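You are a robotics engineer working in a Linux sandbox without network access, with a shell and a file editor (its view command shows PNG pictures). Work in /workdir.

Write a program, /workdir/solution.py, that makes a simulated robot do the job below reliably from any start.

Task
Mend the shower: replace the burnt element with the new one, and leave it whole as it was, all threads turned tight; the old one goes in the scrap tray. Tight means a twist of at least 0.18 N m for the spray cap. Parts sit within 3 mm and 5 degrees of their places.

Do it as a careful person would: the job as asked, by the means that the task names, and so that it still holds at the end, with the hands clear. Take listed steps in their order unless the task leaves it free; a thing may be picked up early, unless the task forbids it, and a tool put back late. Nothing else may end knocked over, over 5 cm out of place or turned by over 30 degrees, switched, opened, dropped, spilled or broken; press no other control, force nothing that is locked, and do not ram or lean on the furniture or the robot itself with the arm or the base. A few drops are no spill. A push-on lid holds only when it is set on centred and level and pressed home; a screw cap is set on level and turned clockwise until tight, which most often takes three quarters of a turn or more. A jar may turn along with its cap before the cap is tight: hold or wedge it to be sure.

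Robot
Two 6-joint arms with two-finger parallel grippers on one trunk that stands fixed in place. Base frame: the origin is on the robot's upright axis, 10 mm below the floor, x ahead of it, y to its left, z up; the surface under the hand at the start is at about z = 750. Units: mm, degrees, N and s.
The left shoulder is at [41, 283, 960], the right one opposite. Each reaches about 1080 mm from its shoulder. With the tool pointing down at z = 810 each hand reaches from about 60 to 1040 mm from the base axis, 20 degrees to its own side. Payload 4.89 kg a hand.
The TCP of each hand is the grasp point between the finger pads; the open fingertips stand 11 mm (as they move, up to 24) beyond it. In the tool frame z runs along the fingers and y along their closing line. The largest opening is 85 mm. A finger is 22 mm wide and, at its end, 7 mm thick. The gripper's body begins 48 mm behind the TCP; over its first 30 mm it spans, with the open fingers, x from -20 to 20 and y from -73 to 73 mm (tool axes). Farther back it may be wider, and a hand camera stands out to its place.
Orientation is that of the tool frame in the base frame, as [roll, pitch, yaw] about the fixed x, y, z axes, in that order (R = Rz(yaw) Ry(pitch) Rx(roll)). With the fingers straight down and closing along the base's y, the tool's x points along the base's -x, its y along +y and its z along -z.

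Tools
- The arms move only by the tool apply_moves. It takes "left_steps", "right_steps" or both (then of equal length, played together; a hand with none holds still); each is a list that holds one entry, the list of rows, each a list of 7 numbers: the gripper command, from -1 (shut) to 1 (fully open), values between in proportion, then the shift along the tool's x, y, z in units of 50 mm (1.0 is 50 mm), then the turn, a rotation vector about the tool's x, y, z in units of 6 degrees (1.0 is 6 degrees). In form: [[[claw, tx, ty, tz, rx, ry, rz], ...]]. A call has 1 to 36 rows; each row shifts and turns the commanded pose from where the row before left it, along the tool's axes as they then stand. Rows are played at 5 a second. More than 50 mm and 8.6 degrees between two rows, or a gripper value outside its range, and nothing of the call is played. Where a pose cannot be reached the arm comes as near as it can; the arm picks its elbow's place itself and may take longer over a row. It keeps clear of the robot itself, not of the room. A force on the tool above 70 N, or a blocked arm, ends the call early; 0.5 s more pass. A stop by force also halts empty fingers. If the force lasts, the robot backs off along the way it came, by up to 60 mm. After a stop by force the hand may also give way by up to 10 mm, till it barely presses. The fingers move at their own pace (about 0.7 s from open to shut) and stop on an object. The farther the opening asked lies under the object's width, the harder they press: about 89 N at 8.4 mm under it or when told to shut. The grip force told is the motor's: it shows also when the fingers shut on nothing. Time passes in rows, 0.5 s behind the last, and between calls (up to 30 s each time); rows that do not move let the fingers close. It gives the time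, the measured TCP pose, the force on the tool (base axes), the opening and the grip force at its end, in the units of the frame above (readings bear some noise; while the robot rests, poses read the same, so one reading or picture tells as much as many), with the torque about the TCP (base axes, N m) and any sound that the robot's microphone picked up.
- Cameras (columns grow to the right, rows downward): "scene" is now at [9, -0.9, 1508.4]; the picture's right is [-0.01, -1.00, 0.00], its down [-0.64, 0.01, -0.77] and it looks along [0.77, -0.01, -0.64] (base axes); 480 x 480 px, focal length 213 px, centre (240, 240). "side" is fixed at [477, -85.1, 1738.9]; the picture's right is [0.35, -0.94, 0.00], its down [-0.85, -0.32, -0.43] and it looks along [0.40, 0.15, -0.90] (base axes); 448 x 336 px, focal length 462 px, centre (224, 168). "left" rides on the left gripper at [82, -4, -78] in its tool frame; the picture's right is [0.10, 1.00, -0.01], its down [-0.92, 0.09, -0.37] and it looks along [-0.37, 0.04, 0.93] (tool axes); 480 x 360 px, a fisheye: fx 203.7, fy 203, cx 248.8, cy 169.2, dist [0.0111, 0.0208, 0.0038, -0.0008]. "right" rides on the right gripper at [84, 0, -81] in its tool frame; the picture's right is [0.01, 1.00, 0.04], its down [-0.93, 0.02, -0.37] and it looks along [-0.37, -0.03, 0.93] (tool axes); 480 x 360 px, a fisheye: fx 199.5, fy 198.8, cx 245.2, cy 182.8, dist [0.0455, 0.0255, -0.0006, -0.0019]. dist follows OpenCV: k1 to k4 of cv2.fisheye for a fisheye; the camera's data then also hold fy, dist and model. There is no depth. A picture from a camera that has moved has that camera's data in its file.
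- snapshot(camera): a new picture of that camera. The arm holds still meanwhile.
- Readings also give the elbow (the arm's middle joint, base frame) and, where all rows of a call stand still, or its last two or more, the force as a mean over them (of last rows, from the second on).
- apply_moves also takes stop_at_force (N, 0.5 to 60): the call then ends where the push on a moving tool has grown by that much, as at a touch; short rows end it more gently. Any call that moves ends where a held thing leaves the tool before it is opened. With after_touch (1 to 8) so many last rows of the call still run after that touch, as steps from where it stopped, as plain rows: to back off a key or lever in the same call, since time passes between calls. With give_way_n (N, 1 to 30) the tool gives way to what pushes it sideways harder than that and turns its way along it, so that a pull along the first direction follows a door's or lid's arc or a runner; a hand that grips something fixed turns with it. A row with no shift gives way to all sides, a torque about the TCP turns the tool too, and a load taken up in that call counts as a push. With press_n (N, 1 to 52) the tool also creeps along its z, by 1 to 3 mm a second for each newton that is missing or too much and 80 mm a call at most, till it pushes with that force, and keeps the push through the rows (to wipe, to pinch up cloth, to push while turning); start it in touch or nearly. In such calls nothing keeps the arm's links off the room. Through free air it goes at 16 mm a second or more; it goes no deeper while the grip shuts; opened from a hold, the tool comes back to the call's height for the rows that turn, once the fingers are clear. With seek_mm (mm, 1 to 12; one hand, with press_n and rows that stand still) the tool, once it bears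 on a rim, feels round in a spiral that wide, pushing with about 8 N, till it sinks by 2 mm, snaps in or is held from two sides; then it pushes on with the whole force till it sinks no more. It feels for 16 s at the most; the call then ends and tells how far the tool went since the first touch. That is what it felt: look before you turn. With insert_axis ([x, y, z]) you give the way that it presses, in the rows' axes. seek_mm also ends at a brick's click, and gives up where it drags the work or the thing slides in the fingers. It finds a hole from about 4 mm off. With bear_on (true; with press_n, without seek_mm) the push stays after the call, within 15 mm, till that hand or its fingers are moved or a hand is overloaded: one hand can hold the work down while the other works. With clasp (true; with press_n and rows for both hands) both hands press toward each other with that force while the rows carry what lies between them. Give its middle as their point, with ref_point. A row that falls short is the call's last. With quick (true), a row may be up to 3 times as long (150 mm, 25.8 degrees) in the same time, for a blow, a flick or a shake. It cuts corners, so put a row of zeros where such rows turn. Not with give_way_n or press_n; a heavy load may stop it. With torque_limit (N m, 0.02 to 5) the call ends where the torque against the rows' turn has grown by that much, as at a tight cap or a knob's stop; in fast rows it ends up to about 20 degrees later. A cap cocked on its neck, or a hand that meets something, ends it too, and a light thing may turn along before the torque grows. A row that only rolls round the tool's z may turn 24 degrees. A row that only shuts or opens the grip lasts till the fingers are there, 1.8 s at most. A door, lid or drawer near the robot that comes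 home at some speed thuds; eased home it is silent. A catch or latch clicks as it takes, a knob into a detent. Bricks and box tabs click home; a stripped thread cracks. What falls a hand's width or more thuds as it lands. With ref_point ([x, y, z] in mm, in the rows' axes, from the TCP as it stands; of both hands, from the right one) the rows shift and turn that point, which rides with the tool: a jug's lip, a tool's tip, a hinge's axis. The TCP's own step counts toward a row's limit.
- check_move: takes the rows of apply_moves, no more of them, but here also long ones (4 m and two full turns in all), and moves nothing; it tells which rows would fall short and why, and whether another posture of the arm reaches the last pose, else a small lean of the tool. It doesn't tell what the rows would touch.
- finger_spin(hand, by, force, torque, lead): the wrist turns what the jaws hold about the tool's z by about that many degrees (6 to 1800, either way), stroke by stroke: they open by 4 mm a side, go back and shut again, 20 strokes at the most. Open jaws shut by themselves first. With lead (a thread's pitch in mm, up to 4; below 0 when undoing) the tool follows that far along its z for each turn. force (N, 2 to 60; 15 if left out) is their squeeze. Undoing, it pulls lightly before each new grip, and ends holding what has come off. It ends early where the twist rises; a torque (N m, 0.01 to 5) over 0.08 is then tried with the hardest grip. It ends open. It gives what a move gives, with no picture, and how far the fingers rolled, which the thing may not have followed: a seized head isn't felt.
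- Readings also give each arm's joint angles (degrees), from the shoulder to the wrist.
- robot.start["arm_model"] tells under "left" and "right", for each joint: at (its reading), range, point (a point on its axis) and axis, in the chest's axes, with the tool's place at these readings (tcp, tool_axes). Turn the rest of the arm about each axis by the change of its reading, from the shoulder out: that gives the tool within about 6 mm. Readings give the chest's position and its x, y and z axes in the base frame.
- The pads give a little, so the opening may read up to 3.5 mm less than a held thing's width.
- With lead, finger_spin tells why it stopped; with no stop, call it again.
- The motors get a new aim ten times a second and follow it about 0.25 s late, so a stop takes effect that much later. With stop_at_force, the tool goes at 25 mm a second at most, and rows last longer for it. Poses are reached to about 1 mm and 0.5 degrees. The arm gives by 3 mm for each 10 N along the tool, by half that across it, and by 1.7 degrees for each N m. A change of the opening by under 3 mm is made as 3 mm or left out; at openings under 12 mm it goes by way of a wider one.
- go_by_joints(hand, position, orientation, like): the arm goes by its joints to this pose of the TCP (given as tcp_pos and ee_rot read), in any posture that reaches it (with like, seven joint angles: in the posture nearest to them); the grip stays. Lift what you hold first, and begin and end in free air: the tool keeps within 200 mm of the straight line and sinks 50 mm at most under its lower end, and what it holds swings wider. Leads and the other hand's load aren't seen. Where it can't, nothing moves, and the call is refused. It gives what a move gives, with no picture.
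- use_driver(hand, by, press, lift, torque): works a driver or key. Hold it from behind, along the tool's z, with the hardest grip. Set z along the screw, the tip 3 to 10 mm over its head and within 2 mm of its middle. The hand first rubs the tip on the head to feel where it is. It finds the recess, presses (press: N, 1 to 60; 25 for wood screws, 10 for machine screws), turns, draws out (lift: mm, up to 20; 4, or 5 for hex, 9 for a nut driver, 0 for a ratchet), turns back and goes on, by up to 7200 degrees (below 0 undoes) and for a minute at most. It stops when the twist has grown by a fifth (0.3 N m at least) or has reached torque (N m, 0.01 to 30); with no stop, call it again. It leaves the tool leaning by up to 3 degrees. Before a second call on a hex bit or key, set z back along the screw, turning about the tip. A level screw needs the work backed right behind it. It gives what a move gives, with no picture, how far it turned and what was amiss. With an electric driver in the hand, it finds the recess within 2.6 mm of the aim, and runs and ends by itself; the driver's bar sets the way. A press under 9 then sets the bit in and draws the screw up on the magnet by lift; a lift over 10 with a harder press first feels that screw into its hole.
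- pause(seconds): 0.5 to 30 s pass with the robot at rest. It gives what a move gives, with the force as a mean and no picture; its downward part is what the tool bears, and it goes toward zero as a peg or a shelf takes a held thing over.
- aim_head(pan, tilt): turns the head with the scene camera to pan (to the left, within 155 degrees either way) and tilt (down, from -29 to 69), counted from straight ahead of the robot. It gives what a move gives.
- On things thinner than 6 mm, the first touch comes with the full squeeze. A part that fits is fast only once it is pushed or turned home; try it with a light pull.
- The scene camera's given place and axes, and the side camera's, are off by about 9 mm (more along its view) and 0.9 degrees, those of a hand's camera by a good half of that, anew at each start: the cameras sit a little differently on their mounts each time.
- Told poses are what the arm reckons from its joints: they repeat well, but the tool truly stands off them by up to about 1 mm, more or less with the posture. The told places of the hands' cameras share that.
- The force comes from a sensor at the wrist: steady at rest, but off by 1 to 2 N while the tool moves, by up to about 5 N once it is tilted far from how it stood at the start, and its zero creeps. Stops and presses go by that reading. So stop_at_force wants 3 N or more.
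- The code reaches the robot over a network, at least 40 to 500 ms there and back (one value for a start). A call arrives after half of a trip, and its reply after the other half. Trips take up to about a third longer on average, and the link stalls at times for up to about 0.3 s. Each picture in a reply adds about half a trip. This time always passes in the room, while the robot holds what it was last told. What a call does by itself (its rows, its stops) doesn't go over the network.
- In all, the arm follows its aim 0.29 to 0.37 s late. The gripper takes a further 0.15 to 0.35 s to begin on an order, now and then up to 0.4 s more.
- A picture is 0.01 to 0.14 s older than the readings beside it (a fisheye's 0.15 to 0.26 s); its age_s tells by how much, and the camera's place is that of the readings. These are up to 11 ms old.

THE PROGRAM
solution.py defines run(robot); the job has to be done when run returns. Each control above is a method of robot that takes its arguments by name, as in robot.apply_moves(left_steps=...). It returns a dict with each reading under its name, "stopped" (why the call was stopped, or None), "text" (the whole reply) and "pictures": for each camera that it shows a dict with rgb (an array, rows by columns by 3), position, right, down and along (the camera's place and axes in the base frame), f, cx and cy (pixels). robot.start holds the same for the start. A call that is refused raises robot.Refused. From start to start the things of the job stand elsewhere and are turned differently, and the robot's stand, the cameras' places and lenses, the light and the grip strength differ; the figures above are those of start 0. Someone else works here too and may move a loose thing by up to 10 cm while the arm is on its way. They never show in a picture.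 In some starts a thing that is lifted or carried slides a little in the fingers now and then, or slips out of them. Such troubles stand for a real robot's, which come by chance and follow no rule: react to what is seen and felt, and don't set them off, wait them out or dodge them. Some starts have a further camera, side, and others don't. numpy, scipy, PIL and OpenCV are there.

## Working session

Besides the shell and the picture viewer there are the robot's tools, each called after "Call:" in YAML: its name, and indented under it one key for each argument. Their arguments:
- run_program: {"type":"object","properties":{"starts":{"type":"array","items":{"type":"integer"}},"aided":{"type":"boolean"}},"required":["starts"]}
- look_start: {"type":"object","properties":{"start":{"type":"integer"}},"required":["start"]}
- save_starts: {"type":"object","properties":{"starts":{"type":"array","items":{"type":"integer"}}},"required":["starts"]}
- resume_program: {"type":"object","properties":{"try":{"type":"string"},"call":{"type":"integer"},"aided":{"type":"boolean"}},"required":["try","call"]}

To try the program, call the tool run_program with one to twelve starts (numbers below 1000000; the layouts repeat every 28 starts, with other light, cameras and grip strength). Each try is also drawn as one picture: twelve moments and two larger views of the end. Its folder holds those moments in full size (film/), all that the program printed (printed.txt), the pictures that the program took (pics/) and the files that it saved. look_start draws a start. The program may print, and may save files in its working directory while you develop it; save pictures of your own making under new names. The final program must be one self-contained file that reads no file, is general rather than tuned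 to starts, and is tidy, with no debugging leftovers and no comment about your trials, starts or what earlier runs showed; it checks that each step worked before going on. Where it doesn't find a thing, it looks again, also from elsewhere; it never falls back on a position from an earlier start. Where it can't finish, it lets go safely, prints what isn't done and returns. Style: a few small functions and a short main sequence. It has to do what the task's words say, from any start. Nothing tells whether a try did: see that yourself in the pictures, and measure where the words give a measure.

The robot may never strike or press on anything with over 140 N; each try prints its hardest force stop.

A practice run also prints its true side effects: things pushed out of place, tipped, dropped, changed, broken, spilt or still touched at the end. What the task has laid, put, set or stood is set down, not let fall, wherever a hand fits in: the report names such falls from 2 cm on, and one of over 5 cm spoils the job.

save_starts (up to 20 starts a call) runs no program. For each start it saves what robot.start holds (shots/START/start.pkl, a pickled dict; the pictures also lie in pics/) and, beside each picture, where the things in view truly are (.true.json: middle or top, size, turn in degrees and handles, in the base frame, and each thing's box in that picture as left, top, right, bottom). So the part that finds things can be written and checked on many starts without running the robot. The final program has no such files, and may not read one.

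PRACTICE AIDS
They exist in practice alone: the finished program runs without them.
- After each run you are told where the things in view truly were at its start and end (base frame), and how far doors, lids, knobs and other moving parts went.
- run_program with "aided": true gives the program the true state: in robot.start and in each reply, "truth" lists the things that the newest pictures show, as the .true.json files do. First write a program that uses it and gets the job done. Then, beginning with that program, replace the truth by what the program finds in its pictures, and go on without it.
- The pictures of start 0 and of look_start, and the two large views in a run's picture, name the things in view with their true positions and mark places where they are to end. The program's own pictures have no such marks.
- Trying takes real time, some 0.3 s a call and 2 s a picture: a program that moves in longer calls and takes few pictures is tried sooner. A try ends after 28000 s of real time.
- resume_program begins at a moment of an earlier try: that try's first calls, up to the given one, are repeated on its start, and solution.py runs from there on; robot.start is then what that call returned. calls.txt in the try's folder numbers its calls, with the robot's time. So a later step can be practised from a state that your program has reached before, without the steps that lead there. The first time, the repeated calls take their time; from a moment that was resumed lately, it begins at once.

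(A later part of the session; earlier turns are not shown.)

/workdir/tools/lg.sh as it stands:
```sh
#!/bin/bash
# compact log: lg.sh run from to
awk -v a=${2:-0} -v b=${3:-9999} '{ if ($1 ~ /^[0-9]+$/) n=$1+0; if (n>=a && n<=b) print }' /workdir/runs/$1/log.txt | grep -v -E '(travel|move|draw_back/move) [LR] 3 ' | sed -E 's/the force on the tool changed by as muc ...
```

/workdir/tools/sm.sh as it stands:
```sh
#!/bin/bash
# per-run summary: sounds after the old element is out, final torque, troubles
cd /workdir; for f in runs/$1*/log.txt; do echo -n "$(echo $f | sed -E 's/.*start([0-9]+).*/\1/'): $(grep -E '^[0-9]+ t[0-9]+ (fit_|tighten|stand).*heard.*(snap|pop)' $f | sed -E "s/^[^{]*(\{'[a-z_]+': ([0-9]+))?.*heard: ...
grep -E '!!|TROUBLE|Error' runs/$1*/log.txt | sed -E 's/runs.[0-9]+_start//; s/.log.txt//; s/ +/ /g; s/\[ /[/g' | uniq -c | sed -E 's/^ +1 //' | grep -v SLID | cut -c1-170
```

Call:
run_program:
  starts: [104,108,116,117,118,119,120,121,122,123,124,125]
  aided: true

```text
start 104: the program ran to its end; ended at 806 s after 359 calls; force stops 0; side effects: none; picture: runs/037_start104/film.png
truly, at the start (base frame, mm): new element middle [960.0, -316.0, 761.0], turned -64.0 degrees; spray cap middle [883.0, -93.0, 856.0], turned 18.0 degrees; scrap top [893.0, 170.0, 752.0], turned -106.0 degrees; hand torch middle [739.0, -117.0, 831.0], turned 37.0 degrees
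truly, at the end (base frame, mm): heating cup middle [882.0, -93.0, 851.0], turned -99.0 degrees; new element middle [883.0, -93.0, 843.0], turned 82.0 degrees; spray cap middle [883.0, -93.0, 855.0], turned 1.0 degrees; burnt element middle [897.0, 173.0, 765.0], turned 79.0 degrees; scrap top [894.0, 170.0, 752.0], turned -106.0 degrees
The shower is mended.
calls 359 real 822 s cpu 44 s

start 108: the program ran to its end; ended at 904 s after 369 calls; force stops 0; side effects: none; picture: runs/037_start108/film.png
truly, at the start (base frame, mm): new element middle [785.0, -445.0, 762.0], turned -160.0 degrees; spray cap middle [885.0, -262.0, 858.0], turned -103.0 degrees; scrap top [937.0, 15.0, 752.0], turned -115.0 degrees; hand torch middle [702.0, -14.0, 832.0], turned -6.0 degrees
truly, at the end (base frame, mm): heating cup middle [885.0, -261.0, 854.0], turned -103.0 degrees; new element middle [885.0, -262.0, 846.0], turned 76.0 degrees; spray cap middle [885.0, -262.0, 858.0], turned -53.0 degrees; burnt element middle [942.0, 19.0, 766.0], turned 12.0 degrees; scrap top [937.0, 15.0, 753.0], turned -115.0 degrees
The shower is mended.
calls 369 real 885 s cpu 46 s

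start 116: the program ran to its end; ended at 752 s after 325 calls; force stops 0; side effects: none; picture: runs/037_start116/film.png
truly, at the start (base frame, mm): new element middle [818.0, -222.0, 744.0], turned -7.0 degrees; spray cap middle [851.0, 36.0, 829.0], turned -87.0 degrees; scrap top [813.0, 313.0, 737.0], turned -89.0 degrees; dish soap bottle middle [587.0, 279.0, 830.0], turned 93.0 degrees; spray bottle middle [646.0, -381.0, 868.0], turned 94.0 degrees; hair cream tub middle [681.0, -99.0, 808.0], turned 177.0 degrees
truly, at the end (base frame, mm): new element middle [851.0, 36.0, 818.0], turned -89.0 degrees; spray cap middle [851.0, 36.0, 829.0], turned -33.0 degrees; burnt element middle [813.0, 324.0, 748.0], turned 8.0 degrees; scrap top [813.0, 313.0, 737.0], turned -89.0 degrees; spray bottle middle [646.0, -381.0, 868.0], turned 94.0 degrees; dish soap bottle middle [587.0, 279.0, 830.0], turned 93.0 degrees
Trying to plug the new element in: there is no room to take the new element.
The shower is mended.
calls 325 real 749 s cpu 46 s

start 117: the program ran to its end; ended at 696 s after 321 calls; force stops 0; side effects: none; picture: runs/037_start117/film.png
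truly, at the start (base frame, mm): new element middle [885.0, -274.0, 742.0], turned -108.0 degrees; spray cap middle [816.0, 52.0, 827.0], turned 1.0 degrees; scrap top [802.0, 333.0, 735.0], turned -99.0 degrees; glued pipe middle [775.0, -263.0, 786.0], turned -86.0 degrees; scrap tray middle [802.0, 333.0, 745.0], turned -99.0 degrees; wooden block middle [852.0, -171.0, 740.0], turned -73.0 degrees
truly, at the end (base frame, mm): new element middle [816.0, 52.0, 816.0], turned -89.0 degrees; spray cap middle [816.0, 52.0, 826.0], turned 125.0 degrees; burnt element middle [803.0, 336.0, 746.0], turned 91.0 degrees; scrap top [803.0, 333.0, 735.0], turned -99.0 degrees
Trying to pull the burnt element out and lay it in the scrap tray: the burnt element slipped out of the fingers.
The shower is mended.
calls 321 real 669 s cpu 43 s

start 118: the program ran to its end; ended at 896 s after 333 calls; force stops 0; side effects: none; picture: runs/037_start118/film.png
truly, at the start (base frame, mm): new element middle [739.0, -205.0, 746.0], turned 129.0 degrees; spray cap middle [849.0, -148.0, 834.0], turned 45.0 degrees; scrap top [902.0, 110.0, 738.0], turned -94.0 degrees; spray bottle middle [669.0, -429.0, 869.0], turned -138.0 degrees; hand torch middle [705.0, 213.0, 817.0], turned 161.0 degrees; wooden block middle [814.0, -415.0, 743.0], turned -71.0 degrees
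truly, at the end (base frame, mm): new element middle [849.0, -148.0, 822.0], turned 75.0 degrees; spray cap middle [849.0, -148.0, 833.0], turned 89.0 degrees; burnt element middle [891.0, 110.0, 750.0], turned 128.0 degrees; scrap top [902.0, 111.0, 738.0], turned -94.0 degrees; spray bottle middle [669.0, -429.0, 869.0], turned -138.0 degrees
Trying to screw the spray cap on: the spray cap is no longer where it was.
Trying to screw the spray cap on: the spray cap did not go down into its seat.
The shower is mended.
calls 333 real 925 s cpu 49 s

start 119: the program ran to its end; ended at 884 s after 356 calls; force stops 0; side effects: none; picture: runs/037_start119/film.png
truly, at the start (base frame, mm): new element middle [795.0, -200.0, 756.0], turned -102.0 degrees; spray cap middle [857.0, -33.0, 844.0], turned 117.0 degrees; scrap top [944.0, 210.0, 748.0], turned -102.0 degrees; citric acid beaker middle [677.0, 81.0, 790.0], turned 144.0 degrees; wooden block middle [742.0, -244.0, 754.0], turned -53.0 degrees
truly, at the end (base frame, mm): heating cup middle [858.0, -34.0, 838.0], turned -107.0 degrees; new element middle [857.0, -33.0, 831.0], turned 77.0 degrees; spray cap middle [857.0, -33.0, 842.0], turned 40.0 degrees; burnt element middle [942.0, 213.0, 760.0], turned -94.0 degrees; scrap top [944.0, 209.0, 748.0], turned -103.0 degrees
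Trying to pull the burnt element out and lay it in the scrap tray: the burnt element is no longer where it was.
Trying to pull the burnt element out and lay it in the scrap tray: the burnt element slipped out of the fingers.
The shower is mended.
calls 356 real 874 s cpu 50 s

start 120: the program ran to its end; ended at 3131 s after 1262 calls; force stops 0; side effects: es cup on the floor; picture: runs/037_start120/film.png
truly, at the start (base frame, mm): new element middle [792.0, 131.0, 752.0], turned 0.0 degrees; spray cap middle [871.0, 206.0, 841.0], turned 0.0 degrees; scrap top [793.0, 443.0, 744.0], turned -92.0 degrees; dish soap bottle middle [624.0, 239.0, 838.0], turned -126.0 degrees; scrap tray middle [793.0, 443.0, 755.0], turned -92.0 degrees; spray bottle middle [793.0, -98.0, 875.0], turned 106.0 degrees
truly, at the end (base frame, mm): heating cup middle [476.0, 1029.0, 19.0], turned 114.0 degrees; new element middle [871.0, 206.0, 829.0], turned -74.0 degrees; spray cap middle [571.0, 460.0, 771.0], turned 120.0 degrees; burnt element middle [786.0, 440.0, 756.0], turned -9.0 degrees; scrap top [793.0, 443.0, 744.0], turned -92.0 degrees; dish soap bottle middle [624.0, 239.0, 838.0], turned -126.0 degrees
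Trying to put the heating cup back: the heating cup slipped out of the fingers.
Trying to put the heating cup back: there is no room to take the heating cup.
Trying to put the heating cup back: there is no room to take the heating cup.
Trying to put the heating cup back: there is no room to take the heating cup.
Trying to put the heating cup back: there is no room to take the heating cup.
Trying to put the heating cup back: the heating cup was not found.
Not done: put the heating cup back, screw the spray cap on, turn the spray cap tight
calls 1262 real 2463 s cpu 201 s

start 121: the program ran to its end; ended at 957 s after 376 calls; force stops 0; side effects: none; picture: runs/037_start121/film.png
truly, at the start (base frame, mm): new element middle [957.0, -332.0, 756.0], turned -165.0 degrees; spray cap middle [901.0, -140.0, 845.0], turned -20.0 degrees; scrap top [930.0, 128.0, 748.0], turned -81.0 degrees; tallow tub middle [696.0, -363.0, 839.0], turned -71.0 degrees; dish soap bottle middle [741.0, -154.0, 841.0], turned -113.0 degrees; wooden block middle [869.0, -448.0, 753.0], turned -95.0 degrees
truly, at the end (base frame, mm): heating cup middle [902.0, -140.0, 841.0], turned -104.0 degrees; new element middle [901.0, -140.0, 833.0], turned -98.0 degrees; spray cap middle [901.0, -140.0, 845.0], turned 27.0 degrees; burnt element middle [929.0, 144.0, 760.0], turned -93.0 degrees; scrap top [932.0, 126.0, 748.0], turned -82.0 degrees; tallow tub middle [696.0, -363.0, 839.0], turned -71.0 degrees
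The shower is mended.
calls 376 real 965 s cpu 46 s

start 122: the program ran to its end; ended at 704 s after 297 calls; force stops 0; side effects: none; picture: runs/037_start122/film.png
truly, at the start (base frame, mm): new element middle [695.0, -280.0, 749.0], turned -5.0 degrees; spray cap middle [861.0, -111.0, 839.0], turned 46.0 degrees; scrap top [904.0, 134.0, 741.0], turned -94.0 degrees; dish soap bottle middle [675.0, 129.0, 834.0], turned -171.0 degrees; hair cream tub middle [694.0, 363.0, 812.0], turned -114.0 degrees; wooden block middle [743.0, -351.0, 747.0], turned -103.0 degrees
truly, at the end (base frame, mm): heating cup middle [861.0, -112.0, 834.0], turned -100.0 degrees; new element middle [861.0, -111.0, 827.0], turned 83.0 degrees; spray cap middle [861.0, -111.0, 838.0], turned 114.0 degrees; burnt element middle [905.0, 139.0, 753.0], turned 150.0 degrees; scrap top [904.0, 134.0, 741.0], turned -94.0 degrees; hair cream tub middle [694.0, 363.0, 812.0], turned -114.0 degrees
The shower is mended.
calls 297 real 720 s cpu 42 s

start 123: the program ran to its end; ended at 664 s after 296 calls; force stops 0; side effects: none; picture: runs/037_start123/film.png
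truly, at the start (base frame, mm): new element middle [819.0, -180.0, 743.0], turned -117.0 degrees; spray cap middle [850.0, 71.0, 827.0], turned -86.0 degrees; scrap top [838.0, 360.0, 735.0], turned -70.0 degrees; cotton pad pack middle [778.0, -392.0, 824.0], turned 50.0 degrees; scrap tray middle [838.0, 360.0, 747.0], turned -70.0 degrees; wooden block middle [907.0, -214.0, 759.0], turned 41.0 degrees
truly, at the end (base frame, mm): new element middle [850.0, 71.0, 816.0], turned -87.0 degrees; spray cap middle [850.0, 71.0, 827.0], turned -68.0 degrees; burnt element middle [831.0, 357.0, 747.0], turned 128.0 degrees; scrap top [838.0, 360.0, 735.0], turned -70.0 degrees; cotton pad pack middle [778.0, -392.0, 824.0], turned 50.0 degrees
The shower is mended.
calls 296 real 689 s cpu 43 s

start 124: the program ran to its end; ended at 893 s after 320 calls; force stops 0; side effects: none; picture: runs/037_start124/film.png
truly, at the start (base frame, mm): new element middle [955.0, -218.0, 751.0], turned -26.0 degrees; spray cap middle [848.0, 21.0, 846.0], turned 163.0 degrees; scrap top [794.0, 278.0, 742.0], turned -92.0 degrees; hand soap bottle middle [698.0, -96.0, 866.0], turned 38.0 degrees; scrap tray middle [794.0, 278.0, 752.0], turned -92.0 degrees; wooden block middle [820.0, -253.0, 749.0], turned -84.0 degrees
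truly, at the end (base frame, mm): new element middle [848.0, 21.0, 832.0], turned -84.0 degrees; spray cap middle [848.0, 21.0, 844.0], turned 96.0 degrees; burnt element middle [795.0, 274.0, 755.0], turned 65.0 degrees; scrap top [794.0, 278.0, 742.0], turned -92.0 degrees
Trying to screw the spray cap on: the spray cap is no longer where it was.
The shower is mended.
calls 320 real 895 s cpu 47 s

start 125: the program ran to its end; ended at 715 s after 288 calls; force stops 0; side effects: none; picture: runs/037_start125/film.png
truly, at the start (base frame, mm): new element middle [743.0, -159.0, 762.0], turned -137.0 degrees; spray cap middle [828.0, 17.0, 859.0], turned 132.0 degrees; scrap top [798.0, 311.0, 753.0], turned -92.0 degrees; hand soap bottle middle [686.0, 549.0, 877.0], turned 75.0 degrees; scrap tray middle [798.0, 311.0, 764.0], turned -92.0 degrees; wooden block middle [861.0, -211.0, 760.0], turned -74.0 degrees
truly, at the end (base frame, mm): new element middle [828.0, 17.0, 845.0], turned -87.0 degrees; spray cap middle [828.0, 17.0, 857.0], turned -80.0 degrees; burnt element middle [794.0, 318.0, 766.0], turned 69.0 degrees; scrap top [798.0, 311.0, 753.0], turned -92.0 degrees; hand soap bottle middle [686.0, 549.0, 877.0], turned 75.0 degrees
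The shower is mended.
calls 288 real 728 s cpu 45 s
```

```bash
cd /workdir; tools/sm.sh 037 | sed 1d | cut -c1-200 | sed 's/the .* slipped.*/slip/' ; n=$(grep -B2 'TROUBLE.*slipped' runs/037_start120/log.txt | head -1 | cut -d' ' -f1); tools/lg.sh 037_start120 $((n-3)) $((n+75)) 260 | sed -E 's/fit_cup.(fetch.)?//; s/; (new el|spray|burnt).*//; s/ F \[.*g [0-9.]+//; s/locate.look_for.look_at.?//' | grep -v '> fit' | cut -c1-130 | grep -v 'travel L 3 '
```

```text
116:TROUBLE fit_element/fetch/take_up there is no room to take the new element
117:TROUBLE scrap_burnt/look_at_tray/look_at/travel/read slip
118: !! MOVED spray cap base [570. -290. 764.] 0 -> [629. -306. 764.] 0 at 241 fit_cap/fetch/take_up/pick/travel
118:TROUBLE fit_cap/fetch/take_up/pick the spray cap is no longer where it was
118:TROUBLE fit_cap/sink_in the spray cap did not go down into its seat
119: !! MOVED burnt element base [600. -78. 756.] 92 -> [668. -107. 756.] 92 at 114 scrap_burnt/take_up/pick/travel
119:TROUBLE scrap_burnt/take_up/pick the burnt element is no longer where it was
119:TROUBLE scrap_burnt/look_at_tray/look_at/travel/read slip
120:TROUBLE fit_cup/sink_in/bring/travel/read slip
      4 120:TROUBLE fit_cup/fetch/take_up there is no room to take the heating cup
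120: !! MOVED end wall base [1183. -776. 768.] 0 -> [1013. -819. 768.] 0 at 1102 fit_cup/fetch/locate/look_for/look_at/travel
120: !! MOVED end wall base [1013. -819. 768.] 0 -> [1183. -776. 768.] 0 at 1102 fit_cup/fetch/locate/look_for/look_at/travel
120: !! MOVED end wall base [1183. -776. 768.] 0 -> [1013. -819. 768.] 0 at 1103 fit_cup/fetch/locate/look_for/look_at/travel
120: !! MOVED end wall base [1013. -819. 768.] 0 -> [1183. -776. 768.] 0 at 1103 fit_cup/fetch/locate/look_for/look_at/travel
120: !! MOVED end wall base [1183. -776. 768.] 0 -> [1013. -819. 768.] 0 at 1202 fit_cup/fetch/locate/look_for/look_at/travel
120: !! MOVED end wall base [1013. -819. 768.] 0 -> [1183. -776. 768.] 0 at 1203 fit_cup/fetch/locate/look_for/look_at/travel
120: !! MOVED end wall base [1183. -776. 768.] 0 -> [1013. -819. 768.] 0 at 1203 fit_cup/fetch/locate/look_for/look_at/travel
120: !! MOVED end wall base [1013. -819. 768.] 0 -> [1183. -776. 768.] 0 at 1215 fit_cup/fetch/locate/look_for/look_at/travel
120: !! MOVED end wall base [1183. -776. 768.] 0 -> [1013. -819. 768.] 0 at 1216 fit_cup/fetch/locate/look_for/look_at/travel
120: !! MOVED end wall base [1013. -819. 768.] 0 -> [1183. -776. 768.] 0 at 1216 fit_cup/fetch/locate/look_for/look_at/travel
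120:TROUBLE fit_cup/fetch/locate the heating cup was not found
124: !! MOVED spray cap base [600. 250. 770.] 0 -> [654. 254. 770.] 0 at 252 fit_cap/fetch/take_up/pick/travel
124:TROUBLE fit_cap/fetch/take_up/pick the spray cap is no longer where it was
225 t525 take_up/pick/take/grasp/jaws L 3 [628.6 641.1 781.3] [180. 0. -180.] 
226 t526 take_up/pick/draw_back/move L 4 [628.2 640.6 831. ] [180. 0. -180.] 
228 t530 sink_in/bring/travel L 24 [664.8 575.4 940. ] [179.9 0. -180. ] STOP row 7 the held thing left the tool; the commanded po
 !! SLID heating cup left [-0.7 -0.1 13.9] 0 -> [105.8 393.6 594.7] 70 at 228 sink_in/bring/travel
TROUBLE sink_in/bring/travel/read the heating cup slipped out of the fingers
229 t532 travel L 8 [735. 575.3 878.6] [180. 0.1 -180. ] ['heard: thud, thud']
230 SNAP left new eleme [871, 206, 829] y-74 t0
 > find heating cup 0.00 mid [514.9 425.4 758.9] ax[90. 0. 0.]
231 t535 travel L 5 [710. 560. 879.] [180. 0.1 -180. ] 
232 SNAP left new eleme [871, 206, 829] y-74 t0
 > find heating cup 0.00 mid [490. 410. 758.9] ax[90. 0. 0.]
233 t538 travel L 12 [879.9 559.7 878. ] [180. -0.1 -180. ] 
235 SNAP left new eleme [871, 206, 829] y-74 t0
 > find heating cup 0.00 mid [660. 410. 758.9] ax[90. 0. 0.]
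236 t544 travel L 14 [710.2 729.7 879.3] [180. -0.1 -180. ] 
238 SNAP left heating c [476, 1029, 19] y114 t90
 > find heating cup 0.00 mid [490. 580. 758.9] ax[90. 0. 0.]
239 t550 travel L 18 [709.9 390.3 879.2] [180. -0.2 180. ] 
241 SNAP left new eleme [871, 206, 829] y-74 t0
 > find heating cup 0.00 mid [490. 240. 758.9] ax[90. 0. 0.]
242 t556 travel L 15 [540.2 560.4 877.9] [-179.8 0.1 180. ] 
244 SNAP left new eleme [871, 206, 829] y-74 t0
 > find heating cup 0.00 mid [320. 410. 758.9] ax[90. 0. 0.]
245 t563 travel L 19 [879.5 730.1 878.3] [179.8 -0.1 -180. ] 
247 SNAP left new eleme [871, 206, 829] y-74 t0
 > find heating cup 0.00 mid [660. 580. 758.9] ax[90. 0. 0.]
248 t569 travel L 18 [880.8 390.3 879.9] [-179.8 0.1 180. ] 
250 SNAP left new eleme [871, 206, 829] y-74 t0
 > find heating cup 0.38 mid [865.2 275.1 758.9] ax[12.3 -77.7 0. ]
251 t576 travel L 18 [540.5 390.1 880. ] [180. -0.3 -180. ] 
253 SNAP left new eleme [871, 206, 829] y-74 t0
 > find heating cup 0.00 mid [320. 240. 758.9] ax[90. 0. 0.]
254 t583 travel L 22 [944.9 620.1 877.1] [179.8 0. -60. ] 
256 SNAP left new eleme [871, 206, 829] y-74 t0
 > find heating cup 0.00 mid [830. 410. 758.9] ax[90. 0. 0.]
257 t588 travel L 12 [909.4 728.9 878.8] [-180. -0.3 -0.2] 
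259 SNAP left new eleme [871, 206, 829] y-74 t0
 > find heating cup 0.00 mid [830. 580. 758.9] ax[90. 0. 0.]
260 t595 travel L 22 [782.3 457.8 1030.9] [-175.4 7. -126.7] 
261 t600 travel L 22 [638.3 150.7 989.4] [-179.9 0.3 89.9] 
263 SNAP left new eleme [871, 206, 829] y-74 t0
 > find heating cup 0.47 mid [580.6 271. 758.9] ax[-24.6 -65.4 0. ]
264 t607 travel L 20 [944.1 329.6 878.2] [180. 0. 60.1] 
266 SNAP left new eleme [871, 206, 829] y-74 t0
 > find heating cup 0.22 mid [873.8 306.9 758.9] ax[-9.6 80.4 0. ]
267 t613 travel L 15 [774.7 158.8 879.6] [180. 0. 60.1] 
269 SNAP left new eleme [871, 206, 829] y-74 t0
 > find heating cup 0.25 mid [862.6 292.4 758.9] ax[41.5 -48.5 0. ]
270 t619 travel L 19 [867.9 226.5 909.5] [-179.3 1.9 -168.3] 
271 t624 travel L 18 [944. 281.2 879.3] [-180. 0. -59.9] 
273 SNAP left new eleme [871, 206, 829] y-74 t0
 > find heating cup 0.28 mid [856.3 289.7 758.9] ax[-19.9 -70.1 0. ]
274 t630 travel L 19 [1034.8 610.6 893. ] [-151.9 -11.2 -62.8] 
276 SNAP left new eleme [871, 206, 829] y-74 t0
 > find heating cup 0.00 mid [1000. 410. 758.9] ax[90. 0. 0.]
277 t635 travel L 11 [1037.9 750.3 837.8] [-157.6 -20. -34.2] 
279 SNAP left new eleme [871, 206, 829] y-74 t0
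 > find heating cup 0.00 mid [1000. 580. 758.9] ax[90. 0. 0.]
280 t643 travel L 24 [1026.3 543.2 940.3] [169.5 32.1 169.1] 
281 t648 travel L 23 [1014.8 357.3 875.8] [163.2 -24.9 33.9] 
283 SNAP left new eleme [871, 206, 829] y-74 t0
 > find heating cup 0.00 mid [1028.2 524.2 767.1] ax[0. 0. -90.]
284 t656 travel L 25 [579.1 15.6 878.8] [-179.9 0. 30.1] 
286 SNAP left new eleme [871, 206, 829] y-74 t0
 > find heating cup 0.16 mid [787.2 -94. 758.9] ax[26.9 -63.1 0. ]
287 t663 travel L 23 [673.7 53.2 910.6] [-172.7 8.3 -164. ] 
288 t669 travel L 22 [749.2 84.1 878.6] [179.9 0. -30.3] 
290 SNAP left new eleme [871, 206, 829] y-74 t0
 > find heating cup 0.00 mid [660. -100. 758.9] ax[90. 0. 0.]
291 t675 travel L 17 [1013.9 269.8 873.6] [-168.9 -28. -32.7] 
293 SNAP left new eleme [871, 206, 829] y-74 t0
 > find heating cup 0.37 mid [1261.5 220.7 758.9] ax[4.8 -85.2 0. ]
294 t680 travel L 14 [952. 130.6 867.8] [-165.9 -5.6 -90.7] 
296 SNAP left new eleme [871, 206, 829] y-74 t0
 > find heating cup 0.00 mid [830. -100. 758.9] ax[90. 0. 0.]
297 t688 rest/travel L 27 [460.8 469.6 1126.5] [179.9 -0.1 -180. ] 
299 t695 travel R 19 [674.9 -180.8 878.7] [-180. -0.1 119.9] 
300 SNAP right new eleme [871, 206, 829] y-74 t0
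 > find heating cup 0.09 mid [781.3 -57.1 758.9] ax[6.6 -83.4 0. ]
301 t700 travel R 18 [845.2 -180.2 1059.7] [-180. -0.1 119.9] 
303 SNAP right new eleme [871, 206, 829] y-74 t0
 > find heating cup 0.77 mid [810.5 -199.9 758.9] ax[-74.3 -15.7 0. ]
```

```bash
cd /workdir && cat tools/build.sh && wc -l src/* && cat src/g_job.py
```

```text
#!/bin/bash
cd /workdir; cat src/*.py > solution.py; [ "$1" = final ] || cat tools/debug_tail.py >> solution.py
python3 -c "import solution" && python3 -m pyflakes solution.py 2>/dev/null; wc -l solution.py
  153 src/a_geom.py
  116 src/b_view.py
  187 src/c_table.py
  262 src/d_parts.py
  257 src/e_hand.py
  258 src/f_handling.py
  362 src/g_job.py
 1595 total


# ---------------------------------------------------------------- work at the shower

PITCH, THREAD = 2.5, 6.  # of the cap's thread: its lead per turn and its length
TIGHT = .45  # N m; well over the 0.18 that is asked


def free_yaws(hand, top):
    """The widest range of yaw, up to 240 degrees, through which a hand on the cap has room to turn."""
    yaws = np.arange(-200, 201, 10)
    room = hand.room_to_enter(np.array([down(top - 20 * Z, yaw) for yaw in yaws]), 60)
    spans = [(a, b) for a in range(len(yaws)) for b in range(a + 6, min(a + 25, len(yaws)))]
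    a, b = max(spans, key=lambda s: s[1] - s[0] + min(room[s[0]:s[1] + 1].min(), 12) - abs(sum(s) - 40) / 20)
    return yaws[a], yaws[b]


def reach_in(bench, part, yaw):
    """Takes hold of a part that stands in the shower."""
    hand = bench.worker
    part.pose = down(at_height(origin(bench.socket), part.pose[2, 3]), yaw)
    hand.opening = min(part.width + 28, OPEN)
    hand.travel(part.pose @ pose(-38 * Z))
    hand.take(part, part.pose @ pose(part.depth * Z))


def lift_out(hand, force):
    """Pulls the load up and clear of the shower."""
    part = hand.load
    if hand.feel(pose((hand.bench.seat(part)[2, 3] + part.rise - part.pose[2, 3]) * Z) @ hand.pose, force, 3):
        hand.let_go(part)
        raise Trouble(f'the {part.name} is stuck')


def holds_fast(hand):
    """Tries the load with a light pull."""
    return hand.feel(pose(7 * Z) @ hand.pose, 5, 1)


def twist(hand, by, **options):
    """Turns the hand about the shower's axis, following the thread; tells whether it was stopped."""
    centre, angles = origin(hand.bench.socket), np.linspace(0, by, int(abs(by) / 7.5) + 2)[1:]
    return hand.play([pose(centre + PITCH * a / 360 * Z) @ turn(a * Z) @ pose(-centre) @ hand.pose for a in angles],
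                     **options)


def regrip(hand, yaw):
    part = hand.load
    top = down(at_height(origin(hand.bench.socket), part.pose[2, 3]), yaw)
    hand.release(part)
    hand.move(top @ pose(part.depth * Z))
    part.pose = top
    hand.grasp(part)


def unscrew(bench):
    """Turns the cap until it comes free, with the hardest grip if that takes long."""
    hand, (first, last) = bench.worker, bench.yaws
    reach_in(bench, bench.cap, first)
    for turned in range(0, 2400, last - first):
        if turned > 1000:
            hand.jaws(0)
        twist(hand, last - first)
        if not holds_fast(hand):
            break
        regrip(hand, first)


def take_out(bench, part):
    """Takes a part out of the shower: the cap is unscrewed, the cup lifted and an element pulled."""
    hand = bench.worker
    if part is bench.cap:
        unscrew(bench)
    else:
        reach_in(bench, part, np.mean(bench.yaws))
    if isinstance(part, Element):
        hand.jaws(0)
        lift_out(hand, 60)
        hand.jaws(part.width - SQUEEZE)
    else:
        lift_out(hand, 20)


def take_up(bench, part, first):
    """Takes a part from where it was last seen, with the first hand if that gets a good grip, else with either."""
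    if bench.in_shower(part):
        return take_out(bench, part)
    for hand, slant in (first, .1), (first.other, 1), (first, 1):
        grip = grip_on(hand, part, slant)
        if grip is not None:
            return pick(hand, part, grip)
    raise NoRoom(f'there is no room to take the {part.name}')


def fetch(bench, part):
    """Gets a part into the working hand, held by its top."""
    worker, helper = bench.worker, bench.worker.other
    for _ in range(10):
        hand = bench.holder(part)
        if hand is None:
            locate(bench, part)
            take_up(bench, part, worker if part.stands else helper)
        elif part.upturned or hand is helper and hand.offers_top:
            hand_over(hand)
        elif hand is worker and hand.by_top:
            return
        else:
            pass_over_table(hand)
    raise NoRoom(f'the {part.name} could not be taken by its top')


def sink_in(hand, target, height):
    """Lowers the load from a height and feels round until it has dropped into its seat.

    If it stays too high, it goes back on the table to be taken anew."""
    part, goal = hand.load, bring(hand, target, height)
    hand.lower(pose(10 * Z) @ goal, 24)
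    for _ in range(2):
        hand.play(rest=10, press_n=8, seek_mm=4)
        if hand.pose[2, 3] < goal[2, 3] + 3.5:
            return
    lift_out(hand, 30)
    park(hand)
    raise Trouble(f'the {part.name} did not go down into its seat')


def leave_seated(hand):
    """Lets go of the load and sees that it stands in its seat."""
    part = hand.load
    hand.let_go(part)
    height = height_in_shower(hand.bench, part)
    part.astray = height is None or not -4.5 < height < 3
    if part.astray:
        raise Trouble(f'the {part.name} is not in its seat')


def press_home(bench, part):
    """Pushes on an element in the socket with the shut fingers, ever harder until it has snapped in."""
    hand, top = bench.worker, down(origin(bench.seat(part)), np.mean(bench.yaws))
    hand.jaws(0)
    hand.travel(top @ pose(-34 * Z))
    touched = hand.feel(top @ pose(-14 * Z), step=1.2)
    for push in (20, 38, 55) if touched else ():
        hand.feel(top @ pose(16 * Z), push, 1.3)
        if bench.plugged:
            break
    hand.draw_back(20)


def roomiest(hand, targets):
    """Of some poses of the load in the shower, the one that leaves the hand the most room."""
    poses = np.array(targets) @ inv(hand.hold)
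    room = hand.room_to_enter(poses, 50)
    turns = [norm(turn_between(down(Z, np.mean(hand.bench.yaws)), T)) for T in poses]
    return targets[np.argmax(np.minimum(room, 15) - np.array(turns) / 60)]


# ---------------------------------------------------------------- the steps of the job

def survey_table(bench):
    """find the shower and the tray"""
    views = survey(bench)
    for k, hand in enumerate(bench.hands):
        hand.white[:] = np.median([on_table(view, view.rgb) for view in views[k::2]], axis=0)
    views += [View(bench.robot.start['pictures'][hand.name], hand.mount, hand.white) for hand in bench.hands]
    points, eyes = calibrate(views, bench.mounts)
    bench.views, bench.table = views, table_height(views)
    bench.relief = relief = Relief(views, points, eyes, bench.table)
    centre = np.array([800, 0, bench.table])
    is_board, board, along = spot_oblong(views, centre + 12 * Z, 700, 31, off_board, relief.within)
    is_tray, tray, tray_along = spot_oblong(views, centre + 25 * Z, 700, 3, off_tray, relief.within)
    if is_board < .25 or is_tray < .4:
        raise Trouble('the shower or the tray was not seen')
    bench.socket = down(at_height(board + 36 * along, bench.table + 72))
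    bench.tray = frame(at_height(tray, bench.table + 4), tray_along, Z)
    relief.settle(tray, tray_along, (110, 88), 35)
    relief.settle(board + 22 * along, along, (160, 92), 25)
    relief.settle(board - 40 * along, along, (80, 30), 70)
    relief.settle(board + 36 * along, along, (52, 52), 85)
    bench.worker = bench.nearer(origin(bench.socket))


def measure_shower(bench):
    """measure the shower"""
    hand, top = bench.worker, pose(Cap.rise * Z) @ bench.socket
    match, top, size = spot_holes(hand.look_at(origin(top) - 30 * Z), top, 50, np.arange(.88, 1.13, .04))
    if match < LIKELY:
        survey_table(bench)
        raise Trouble('the spray cap was not seen')
    bench.yaws = free_yaws(hand, origin(top))
    views = look_around(bench, origin(top) + 40 * Z)
    tops = [origin(spot_holes(view, top, 20, size + np.array([-.03, 0, .03]))[1]) for view in views]
    calibrate(bench.views + views, bench.mounts)
    bench.table = table_height(bench.views, bench.table)
    _, top, size = spot_holes(views[1], down(nearest_to_rays(views, tops)), 6, np.arange(.86, 1.15, .02))
    top, size = fit_holes(views, top, size, [.5, .5, .8, 0, 0, 2, .01])
    bench.parts = [kind(size) for kind in (Cap, Cup, BurntElement, Element)]
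    bench.cap, bench.cup, bench.burnt, bench.new = bench.parts
    bench.socket = down(origin(top) - bench.cap.rise * Z)
    for part in bench.parts:
        part.pose = bench.seat(part)
    bench.new.pose = bench.new.find(bench.views, np.array([750, 0, bench.table]), 680, bench.relief.within)[1]
    bench.relief.settle(bench.new.middle, level(heading(axis(bench.new.pose))), (60, 42), 25)


def put_aside(bench, part):
    """Takes a part off the shower, stands it on the table and sees that it is there."""
    if not bench.holder(part):
        locate(bench, part)
        if not bench.in_shower(part):
            return
        take_out(bench, part)
    park(bench.worker)
    locate(bench, part)


def remove_cap(bench):
    """unscrew the spray cap"""
    put_aside(bench, bench.cap)


def remove_cup(bench):
    """lift the heating cup off"""
    put_aside(bench, bench.cup)


def look_at_tray(bench, hand):
    """Sees where the tray stands now; gives the picture."""
    for _ in range(3):
        was = origin(bench.tray) + 21 * Z
        view = hand.look_at(was + 30 * Z)
        match, now, along = spot_oblong([view], was, 260, 3, off_tray, bench.relief.within)
        bench.tray = frame(now - 21 * Z, along, Z)
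        if match > .4 and norm(now - was) < 20:
            bench.relief.settle(now, along, (80, 58), 35)
            return view
    raise Trouble('the scrap tray was not seen')


def scrap_burnt(bench):
    """pull the burnt element out and lay it in the scrap tray"""
    burnt = bench.burnt
    for _ in range(3):
        if not bench.holder(burnt):
            locate(bench, burnt)
            if bench.in_tray(burnt):
                return
            take_up(bench, burnt, bench.nearer(origin(bench.tray)))
        hand = bench.holder(burnt)
        if hand is bench.nearer(origin(bench.tray)) or resting_pose(hand, [(0, origin(bench.tray))]) is not None:
            break
        pass_over_table(hand)
    look_at_tray(bench, hand)
    set_down(hand, [(0, origin(bench.tray))])
    match, seen = burnt.find([look_at_tray(bench, hand)], origin(bench.tray), 150, bench.relief.open_ground)
    if match > SURE:
        burnt.pose = seen
    if not bench.in_tray(burnt):
        raise Trouble('the burnt element is not in the tray')


def measure_socket(bench):
    """find the socket's holes"""
    match, socket = fit_socket(look_around(bench, origin(bench.socket) + 60 * Z), bench.socket, bench.new.size)
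    if match < MATCH:
        raise Trouble('the socket was not seen')
    bench.socket = socket


def fit_element(bench):
    """plug the new element in"""
    hand, new = bench.worker, bench.new
    fetch(bench, new)
    hand.jaws(0)
    bench.heard = ''
    pins = measure_element(hand)
    sink_in(hand, roomiest(hand, [bench.seat(new) @ turn((roll - pins) * Z) for roll in (0, 180)]), 38)
    leave_seated(hand)
    press_home(bench, new)
    if not bench.plugged:
        raise Trouble('the new element did not go home')


def fit_cup(bench):
    """put the heating cup back"""
    hand, cup = bench.worker, bench.cup
    if not bench.plugged:
        remove_cup(bench)
        fit_element(bench)
    fetch(bench, cup)
    sink_in(hand, down(origin(bench.seat(cup)), np.mean(bench.yaws)), cup.length + 10)
    leave_seated(hand)
    if not bench.plugged:
        raise Trouble('the new element came loose under the cup')


def fit_cap(bench):
    """screw the spray cap on"""
    hand, cap, (first, last) = bench.worker, bench.cap, bench.yaws
    fetch(bench, cap)
    sink_in(hand, down(origin(bench.seat(cap)) + THREAD * Z, last), cap.length + 4)
    for _ in range(0, 1500, last - first):
        if twist(hand, first - last, press_n=5, torque_limit=.3):
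            break
        regrip(hand, last)
    leave_seated(hand)


def tighten_cap(bench):
    """turn the spray cap tight"""
    hand = bench.worker
    reach_in(bench, bench.cap, np.mean(bench.yaws))
    slack = hand.torque[2]
    for nudge in range(40):
        if nudge == 20:
            hand.jaws(0)
        twist(hand, -.8)
        tight = hand.torque[2] - slack > TIGHT
        if tight:
            break
    hand.let_go(bench.cap)
    if not tight:
        raise Trouble('the spray cap did not get tight')


def stand_clear(bench):
    """take the hands away"""
    for hand in bench.hands:
        if hand.load:
            park(hand)
        if hand.pose[2, 3] < ROUGH_TABLE + TALLEST:
            hand.rest()


STEPS = (survey_table, measure_shower, remove_cap, remove_cup, scrap_burnt, measure_socket,
         fit_element, fit_cup, fit_cap, tighten_cap)


def attempt(step, bench, tries=10):
    """Does a step, beginning it anew after a trouble, and with empty hands after every third; tells if it got done.

    Arms and things are reckoned somewhat larger than they are; where room lacks, some of that margin is given up."""
    bench.leeway = 5
    for failures in range(tries):
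        try:
            if failures and failures % 3 == 0:
                stand_clear(bench)
            step(bench)
            return True
        except Exception as trouble:
            print(f'Trying to {step.__doc__}: {trouble}.')
            if isinstance(trouble, Lost):
                break
            bench.leeway = min(bench.leeway + 6 * isinstance(trouble, NoRoom), 41)
    return False


def run(robot):
    bench = Bench(robot)
    left_over = list(itertools.dropwhile(lambda step: attempt(step, bench), STEPS))
    attempt(stand_clear, bench)
    print('Not done: ' + ', '.join(step.__doc__ for step in left_over) if left_over else 'The shower is mended.')
```

```bash
cd /workdir && cat src/f_handling.py
```

```text
# ---------------------------------------------------------------- finding and handling the parts

# The left hand's poses for the survey (x, y, z, yaw, lean, toward); the right hand mirrors them.
SURVEY = [(640, 130, 1120, 25, 0, 0), (810, 150, 1100, 0, -8, 0), (880, 300, 1100, -90, 15, 0),
          (900, 480, 1110, -140, 20, 0), (780, 480, 1110, 0, 35, 90), (600, 330, 1130, 0, 40, -90)]


def survey(bench):
    """Pictures of the whole table from both hands, taken high above it and each time from other places."""
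    views, shift = [], np.array(next(bench.standpoints))
    for (*place, yaw, lean, toward), hand in itertools.product(SURVEY, bench.hands):
        hand.move(leant(down((place + shift) * [1, hand.side, 1], hand.side * yaw), lean, hand.side * toward))
        views.append(hand.look())
    return views


def look_around(bench, place, sides=(1, 0, -1)):
    """Pictures of the shower from some sides, with the working hand at a place over it."""
    hand, views = bench.worker, []
    hand.opening = OPEN
    for side in sides:
        hand.travel(down(place, np.mean(bench.yaws) + side * min(np.ptp(bench.yaws) / 2, 90)))
        views.append(hand.look())
    return views


def height_in_shower(bench, part):
    """Looks how far a part stands over its seat in the shower; None if it is not there."""
    seat = bench.seat(part)
    views = look_around(bench, origin(seat) + 45 * Z, (1, -1))
    match, seen = part.fit_along(views, seat, (0, -10))
    if match > FAINT:
        height = seen[2, 3] - seat[2, 3]
        part.pose = pose(max(height, 0) * Z) @ seat
        return height


def look_for(bench, part, place):
    """Looks for a part about a place on the table, and again from right above what may be it."""
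    for _ in range(3):
        hand, place = bench.nearer(place), at_height(place, bench.table)
        view = hand.look_at(place + part.radius * Z)
        match, found = part.find([view], place, 150, bench.relief.open_ground)
        was, place = place, origin(found @ part.to_middle)
        if match < LIKELY or norm((place - was)[:2]) < 35:
            break
    if match < SURE:
        return False
    part.pose = found
    if part.astray:
        views = [view, hand.look_at(place - 80 * level(hand.outward(place)))]
        part.pose = part.fit(views, found, (2, 2, 5, 0, 0, 0) if part.stands else (5, 3, 3, 8, 0, 0))[1]
    part.upturned = part.stands and not part.shows_top(view)
    return True


def locate(bench, part):
    """Finds a part, looking first where it was and then ever farther off, in up to three staggered rounds."""
    for shift in (0, 6, 12):
        if bench.in_shower(part) and (not part.astray or height_in_shower(bench, part) is not None):
            return
        some = np.s_[shift::17, shift::17]
        places = bench.relief.cells[some][bench.relief.inland[some] > 20]
        for place in sorted([part.middle, *places], key=lambda p: norm(p - part.middle)):
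            with contextlib.suppress(NoRoom):
                if look_for(bench, part, place):
                    return
    raise Lost(f'the {part.name} was not found')


def grip_on(hand, part, slant=1.):
    """The best pose in which to take a part, or None.

    A standing part is taken from above, a lying one across its waist, or by its ends if it is hemmed in.
    The slant limits how far the hand may hang over the top of a lying part."""
    if part.stands:
        place, yaws = origin(part.pose) - part.depth * Z, range(-170, 180, 10)
        return hand.easiest([(abs(abs(yaw) - 90 * part.hemmed_in) / 60, down(place, yaw)) for yaw in yaws], 60)
    options, waist = [], origin(part.pose @ pose(part.waist * Z))
    line = np.cross(Z, axis(part.pose)) if part.hemmed_in else axis(part.pose)
    for way, lean, toward in itertools.product((1, -1), range(0, 40, 4), range(0, 360, 30)):
        z = axis(leant(down(waist), lean, toward))
        T = frame(waist, way * line, z)
        if z @ axis(part.pose) < slant and abs(T[2, 1]) < (.1 if part.hemmed_in else .35):
            cost = lean / 5 + 10 * abs(T[2, 1]) + T[0, 0] / 2 + (way < 0)
            options.append((cost, T @ pose(-max(27 - part.radius + abs(T[2, :2]) @ [9, 18], 10) * Z)))
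    return hand.easiest(options, 50)


def pick(hand, part, grip):
    """Takes a part off the table, after a last look at it from just above."""
    hand.opening = min(part.span(grip) + (36 if part.stands else part.radius), OPEN)
    hand.travel(grip @ pose(-55 * Z))
    for _ in range(2):
        match, seen = part.fit([hand.look()], part.pose, STANDING if part.stands else LYING)
        if match < LIKELY or norm(origin(seen - part.pose)) > 12:
            raise Trouble(f'the {part.name} is no longer where it was')
        grip, part.pose = (pose(origin(seen - part.pose)) if part.stands else seen @ inv(part.pose)) @ grip, seen
        hand.move(grip @ pose(-35 * Z))
    hand.take(part, grip)
    hand.draw_back()


def inspect(hand):
    """Looks how the element sits in the fingers, and corrects its hold.

    Held by its top, it is seen well only along its axis and across the line of sight."""
    part, view, guess = hand.load, hand.look(), hand.pose @ hand.hold
    if hand.by_top:
        guess = part.fit_along([view], guess, (-10, 0, 10))[1]
    match, seen = part.fit([view], guess, ASKEW)
    was, now = (placed(inv(hand.pose) @ T, np.outer((0, part.length), Z)) for T in (guess, seen))
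    top, foot = was + (now - was) * (Y if hand.by_top else 1)
    if match > MATCH:
        hand.hold = frame(top, hand.hold[:3, 0], foot - top)


def bring(hand, target, height):
    """Carries the load to a height over a pose; gives the tool's pose that would put it there."""
    hand.travel(pose(height * Z) @ target @ inv(hand.hold))
    if hand.load is hand.bench.new:
        inspect(hand)
        hand.move(pose(height * Z) @ target @ inv(hand.hold))
    return target @ inv(hand.hold)


def free_spots(hand, wish):
    """(cost, place) for the best places on the table: clear of all things, easy for a hand and near a wish."""
    relief = hand.bench.relief
    gap = 10 * ndimage.distance_transform_edt((relief.height == 0) & (blur(relief.plainness, 1.5) > .4))
    for part in hand.bench.loose_parts():
        gap = np.minimum(gap, norm((relief.cells - part.middle)[..., :2], axis=-1) - part.radius)
    clear = ((gap > 50) & (relief.inland > 70))[::3, ::3]
    places, gap, inland = (each[::3, ::3][clear] for each in (relief.cells, gap, relief.inland))
    costs = norm((places - wish)[:, :2], axis=1) / 80 - np.minimum(gap, 130) / 15 - np.minimum(inland, 150) / 25
    costs += cramp(hand.room_to_enter(np.array([down(place + 25 * Z) for place in places]), 100))
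    return [(costs[k], places[k]) for k in np.argsort(costs)[:80]]


def attitudes(hand):
    """(cost, pose) for the ways in which a hand can put its load down at the origin: upright, or as flat as may be."""
    part, options = hand.load, []
    if hand.by_top and not isinstance(part, Element):
        return [(abs(yaw) / 60, down(part.length * Z, yaw)) for yaw in (0, -45, 45, -90, 90)]
    for lean, way, roll in itertools.product((0, 12, 24, 35, 45, 55), range(0, 360, 20), (0, 180, 150, -150)):
        tool = leant(down(Z, way + roll), lean, way)
        middle = tool @ hand.hold @ part.to_middle
        slope = abs(axis(middle)[2])
        if slope < (.85 if isinstance(part, Element) else .2) and abs(tool[2, 1]) < .1 + slope:
            height = part.length / 2 * slope + part.radius * np.sqrt(1 - slope ** 2)
            options.append((14 * slope + lean / 40, pose(height * Z, middle[:3, :3]) @ inv(part.to_middle)))
    return options


def resting_pose(hand, spots):
    """The best pose in which a hand can leave its load at one of some (cost, place), or None."""
    ways = [(cost, T @ inv(hand.hold)) for cost, T in attitudes(hand)]
    goal = hand.easiest([(cost + more, pose(place) @ T) for cost, place in spots for more, T in ways], 60)
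    return None if goal is None else goal @ hand.hold


def set_down(hand, spots):
    """Lowers the load at the best of some places until it bears, lets go and draws back."""
    part, target = hand.load, resting_pose(hand, spots)
    if target is None:
        raise NoRoom(f'there is no room to set the {part.name} down')
    if not hand.lower(bring(hand, target, 45), 18) or norm(origin(part.pose - target)) > 35:
        hand.move(pose(40 * Z) @ hand.pose)
        raise Trouble(f'the {part.name} did not come to rest where it should')
    hand.let_go(part)


def park(hand):
    """Leaves the load on a free place on the hand's own side."""
    set_down(hand, free_spots(hand, [660, hand.bench.socket[1, 3] + 220 * hand.side, 0]))


def pass_over_table(hand):
    """Leaves the load where the other hand can take it with ease."""
    set_down(hand, free_spots(hand.other, [600, 0, 0]))


def facing(hand, place, lean, roll=0.):
    """A tool pose at a meeting place that leans toward the other hand; at a roll of 90 the camera is underneath."""
    return place @ leant(down(0 * Z), lean, -90 * hand.side) @ turn(roll * hand.side * Z)


def meeting_place(bench):
    """The pose along whose y the hands meet: with room for both, low, and away from table edge, shower and tray."""
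    relief = bench.relief
    places = np.array([pose([x, y, bench.table + z]) @ turn(yaw * Z) for yaw in (0, -15, 15, -30, 30)
                       for x in range(440, 900, 25) for y in range(-350, 351, 50) for z in range(95, 380, 35)])
    points = origin(places)
    room = relief.distance(points) - 50
    for hand, lean, roll in itertools.product(bench.hands, (42, 55, 66), (-100, 0, 100)):
        room = np.minimum(room, hand.room_to_enter(facing(hand, places, lean, roll) @ pose(-20 * Z), 85))
    gaps = [relief.at(relief.inland, points)] + [norm((points - origin(T))[:, :2], axis=1)
                                                 for T in (bench.socket, bench.tray)]
    risk = [30, 20, 20] @ np.exp(-(gaps / (50 + .55 * (points[:, 2] - bench.table))))
    return places[np.argmin(risk + np.maximum(22 - room, 0))]


def hand_over(giver):
    """Passes the load between a hand that has it across its waist and one that has it by its top.

    If the end that is offered turns out to be the foot, the giver keeps it and notes that."""
    part, taker, place = giver.load, giver.other, meeting_place(giver.bench)
    by_top, across = (giver, taker) if giver.by_top else (taker, giver)
    lean = 45 if giver.by_top else np.degrees(np.arccos(axis(giver.hold)[2])) / 2
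    target = facing(by_top, place, lean) @ pose(-part.waist * Z)
    grips = {by_top: target @ pose(min(part.depth, 0) * Z),
             across: facing(across, place, lean, -90 if axis(giver.hold)[0] < -.7 else 90) @ pose(-14 * Z)}
    target = frame(origin(target), np.cross(grips[giver][:3, 1], axis(target)), axis(target))
    bring(giver, target, 0)
    taker.opening = min(2 * part.radius + 18, OPEN)
    taker.travel(grips[taker] @ pose(-70 * Z), alone=False)
    part.upturned = False
    if taker is by_top and not part.shows_top(taker.look()):
        giver.hold = giver.hold @ pose(part.length * Z) @ turn(180 * Y)
        return
    taker.take(part, grips[taker])
    giver.release(part)
    giver.draw_back(80)


def show_foot(hand, place, lean, roll, steps):
    """Shows the load's foot to the other hand's camera; gives the picture and the pose seen in it."""
    other, part = hand.other, hand.load
    hand.move(facing(hand, place, lean, roll) @ pose(-57 * Z))
    other.move(facing(other, place, lean, 90) @ pose(-35 * Z))
    view = other.look()
    match, seen = part.fit([view], part.pose, steps)
    if match < LIKELY:
        other.draw_back()
        raise Trouble(f'the {part.name} was not seen in the fingers')
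    return view, seen


def measure_element(hand):
    """Corrects the hold of the element by views from opposite sides; gives the roll of its pins."""
    part, other, place = hand.load, hand.other, meeting_place(hand.bench)
    other.opening = OPEN
    for each in (hand, other):
        each.travel(facing(each, place, 55, 90) @ pose(-80 * Z), alone=False)
    inspect(hand)
    both = 0
    for roll in (90, -90):
        seen = show_foot(hand, place, 55, roll, ASKEW)[1]
        both = both + inv(hand.pose) @ seen
    hand.hold = frame(origin(both) / 2, X, axis(both))
    inspect(hand)
    pins = part.pin_roll(*show_foot(hand, place, 66, -90, STANDING))
    other.draw_back()
    if pins is None:
        raise Trouble(f'the pins of the {part.name} were not seen')
    return pins
```

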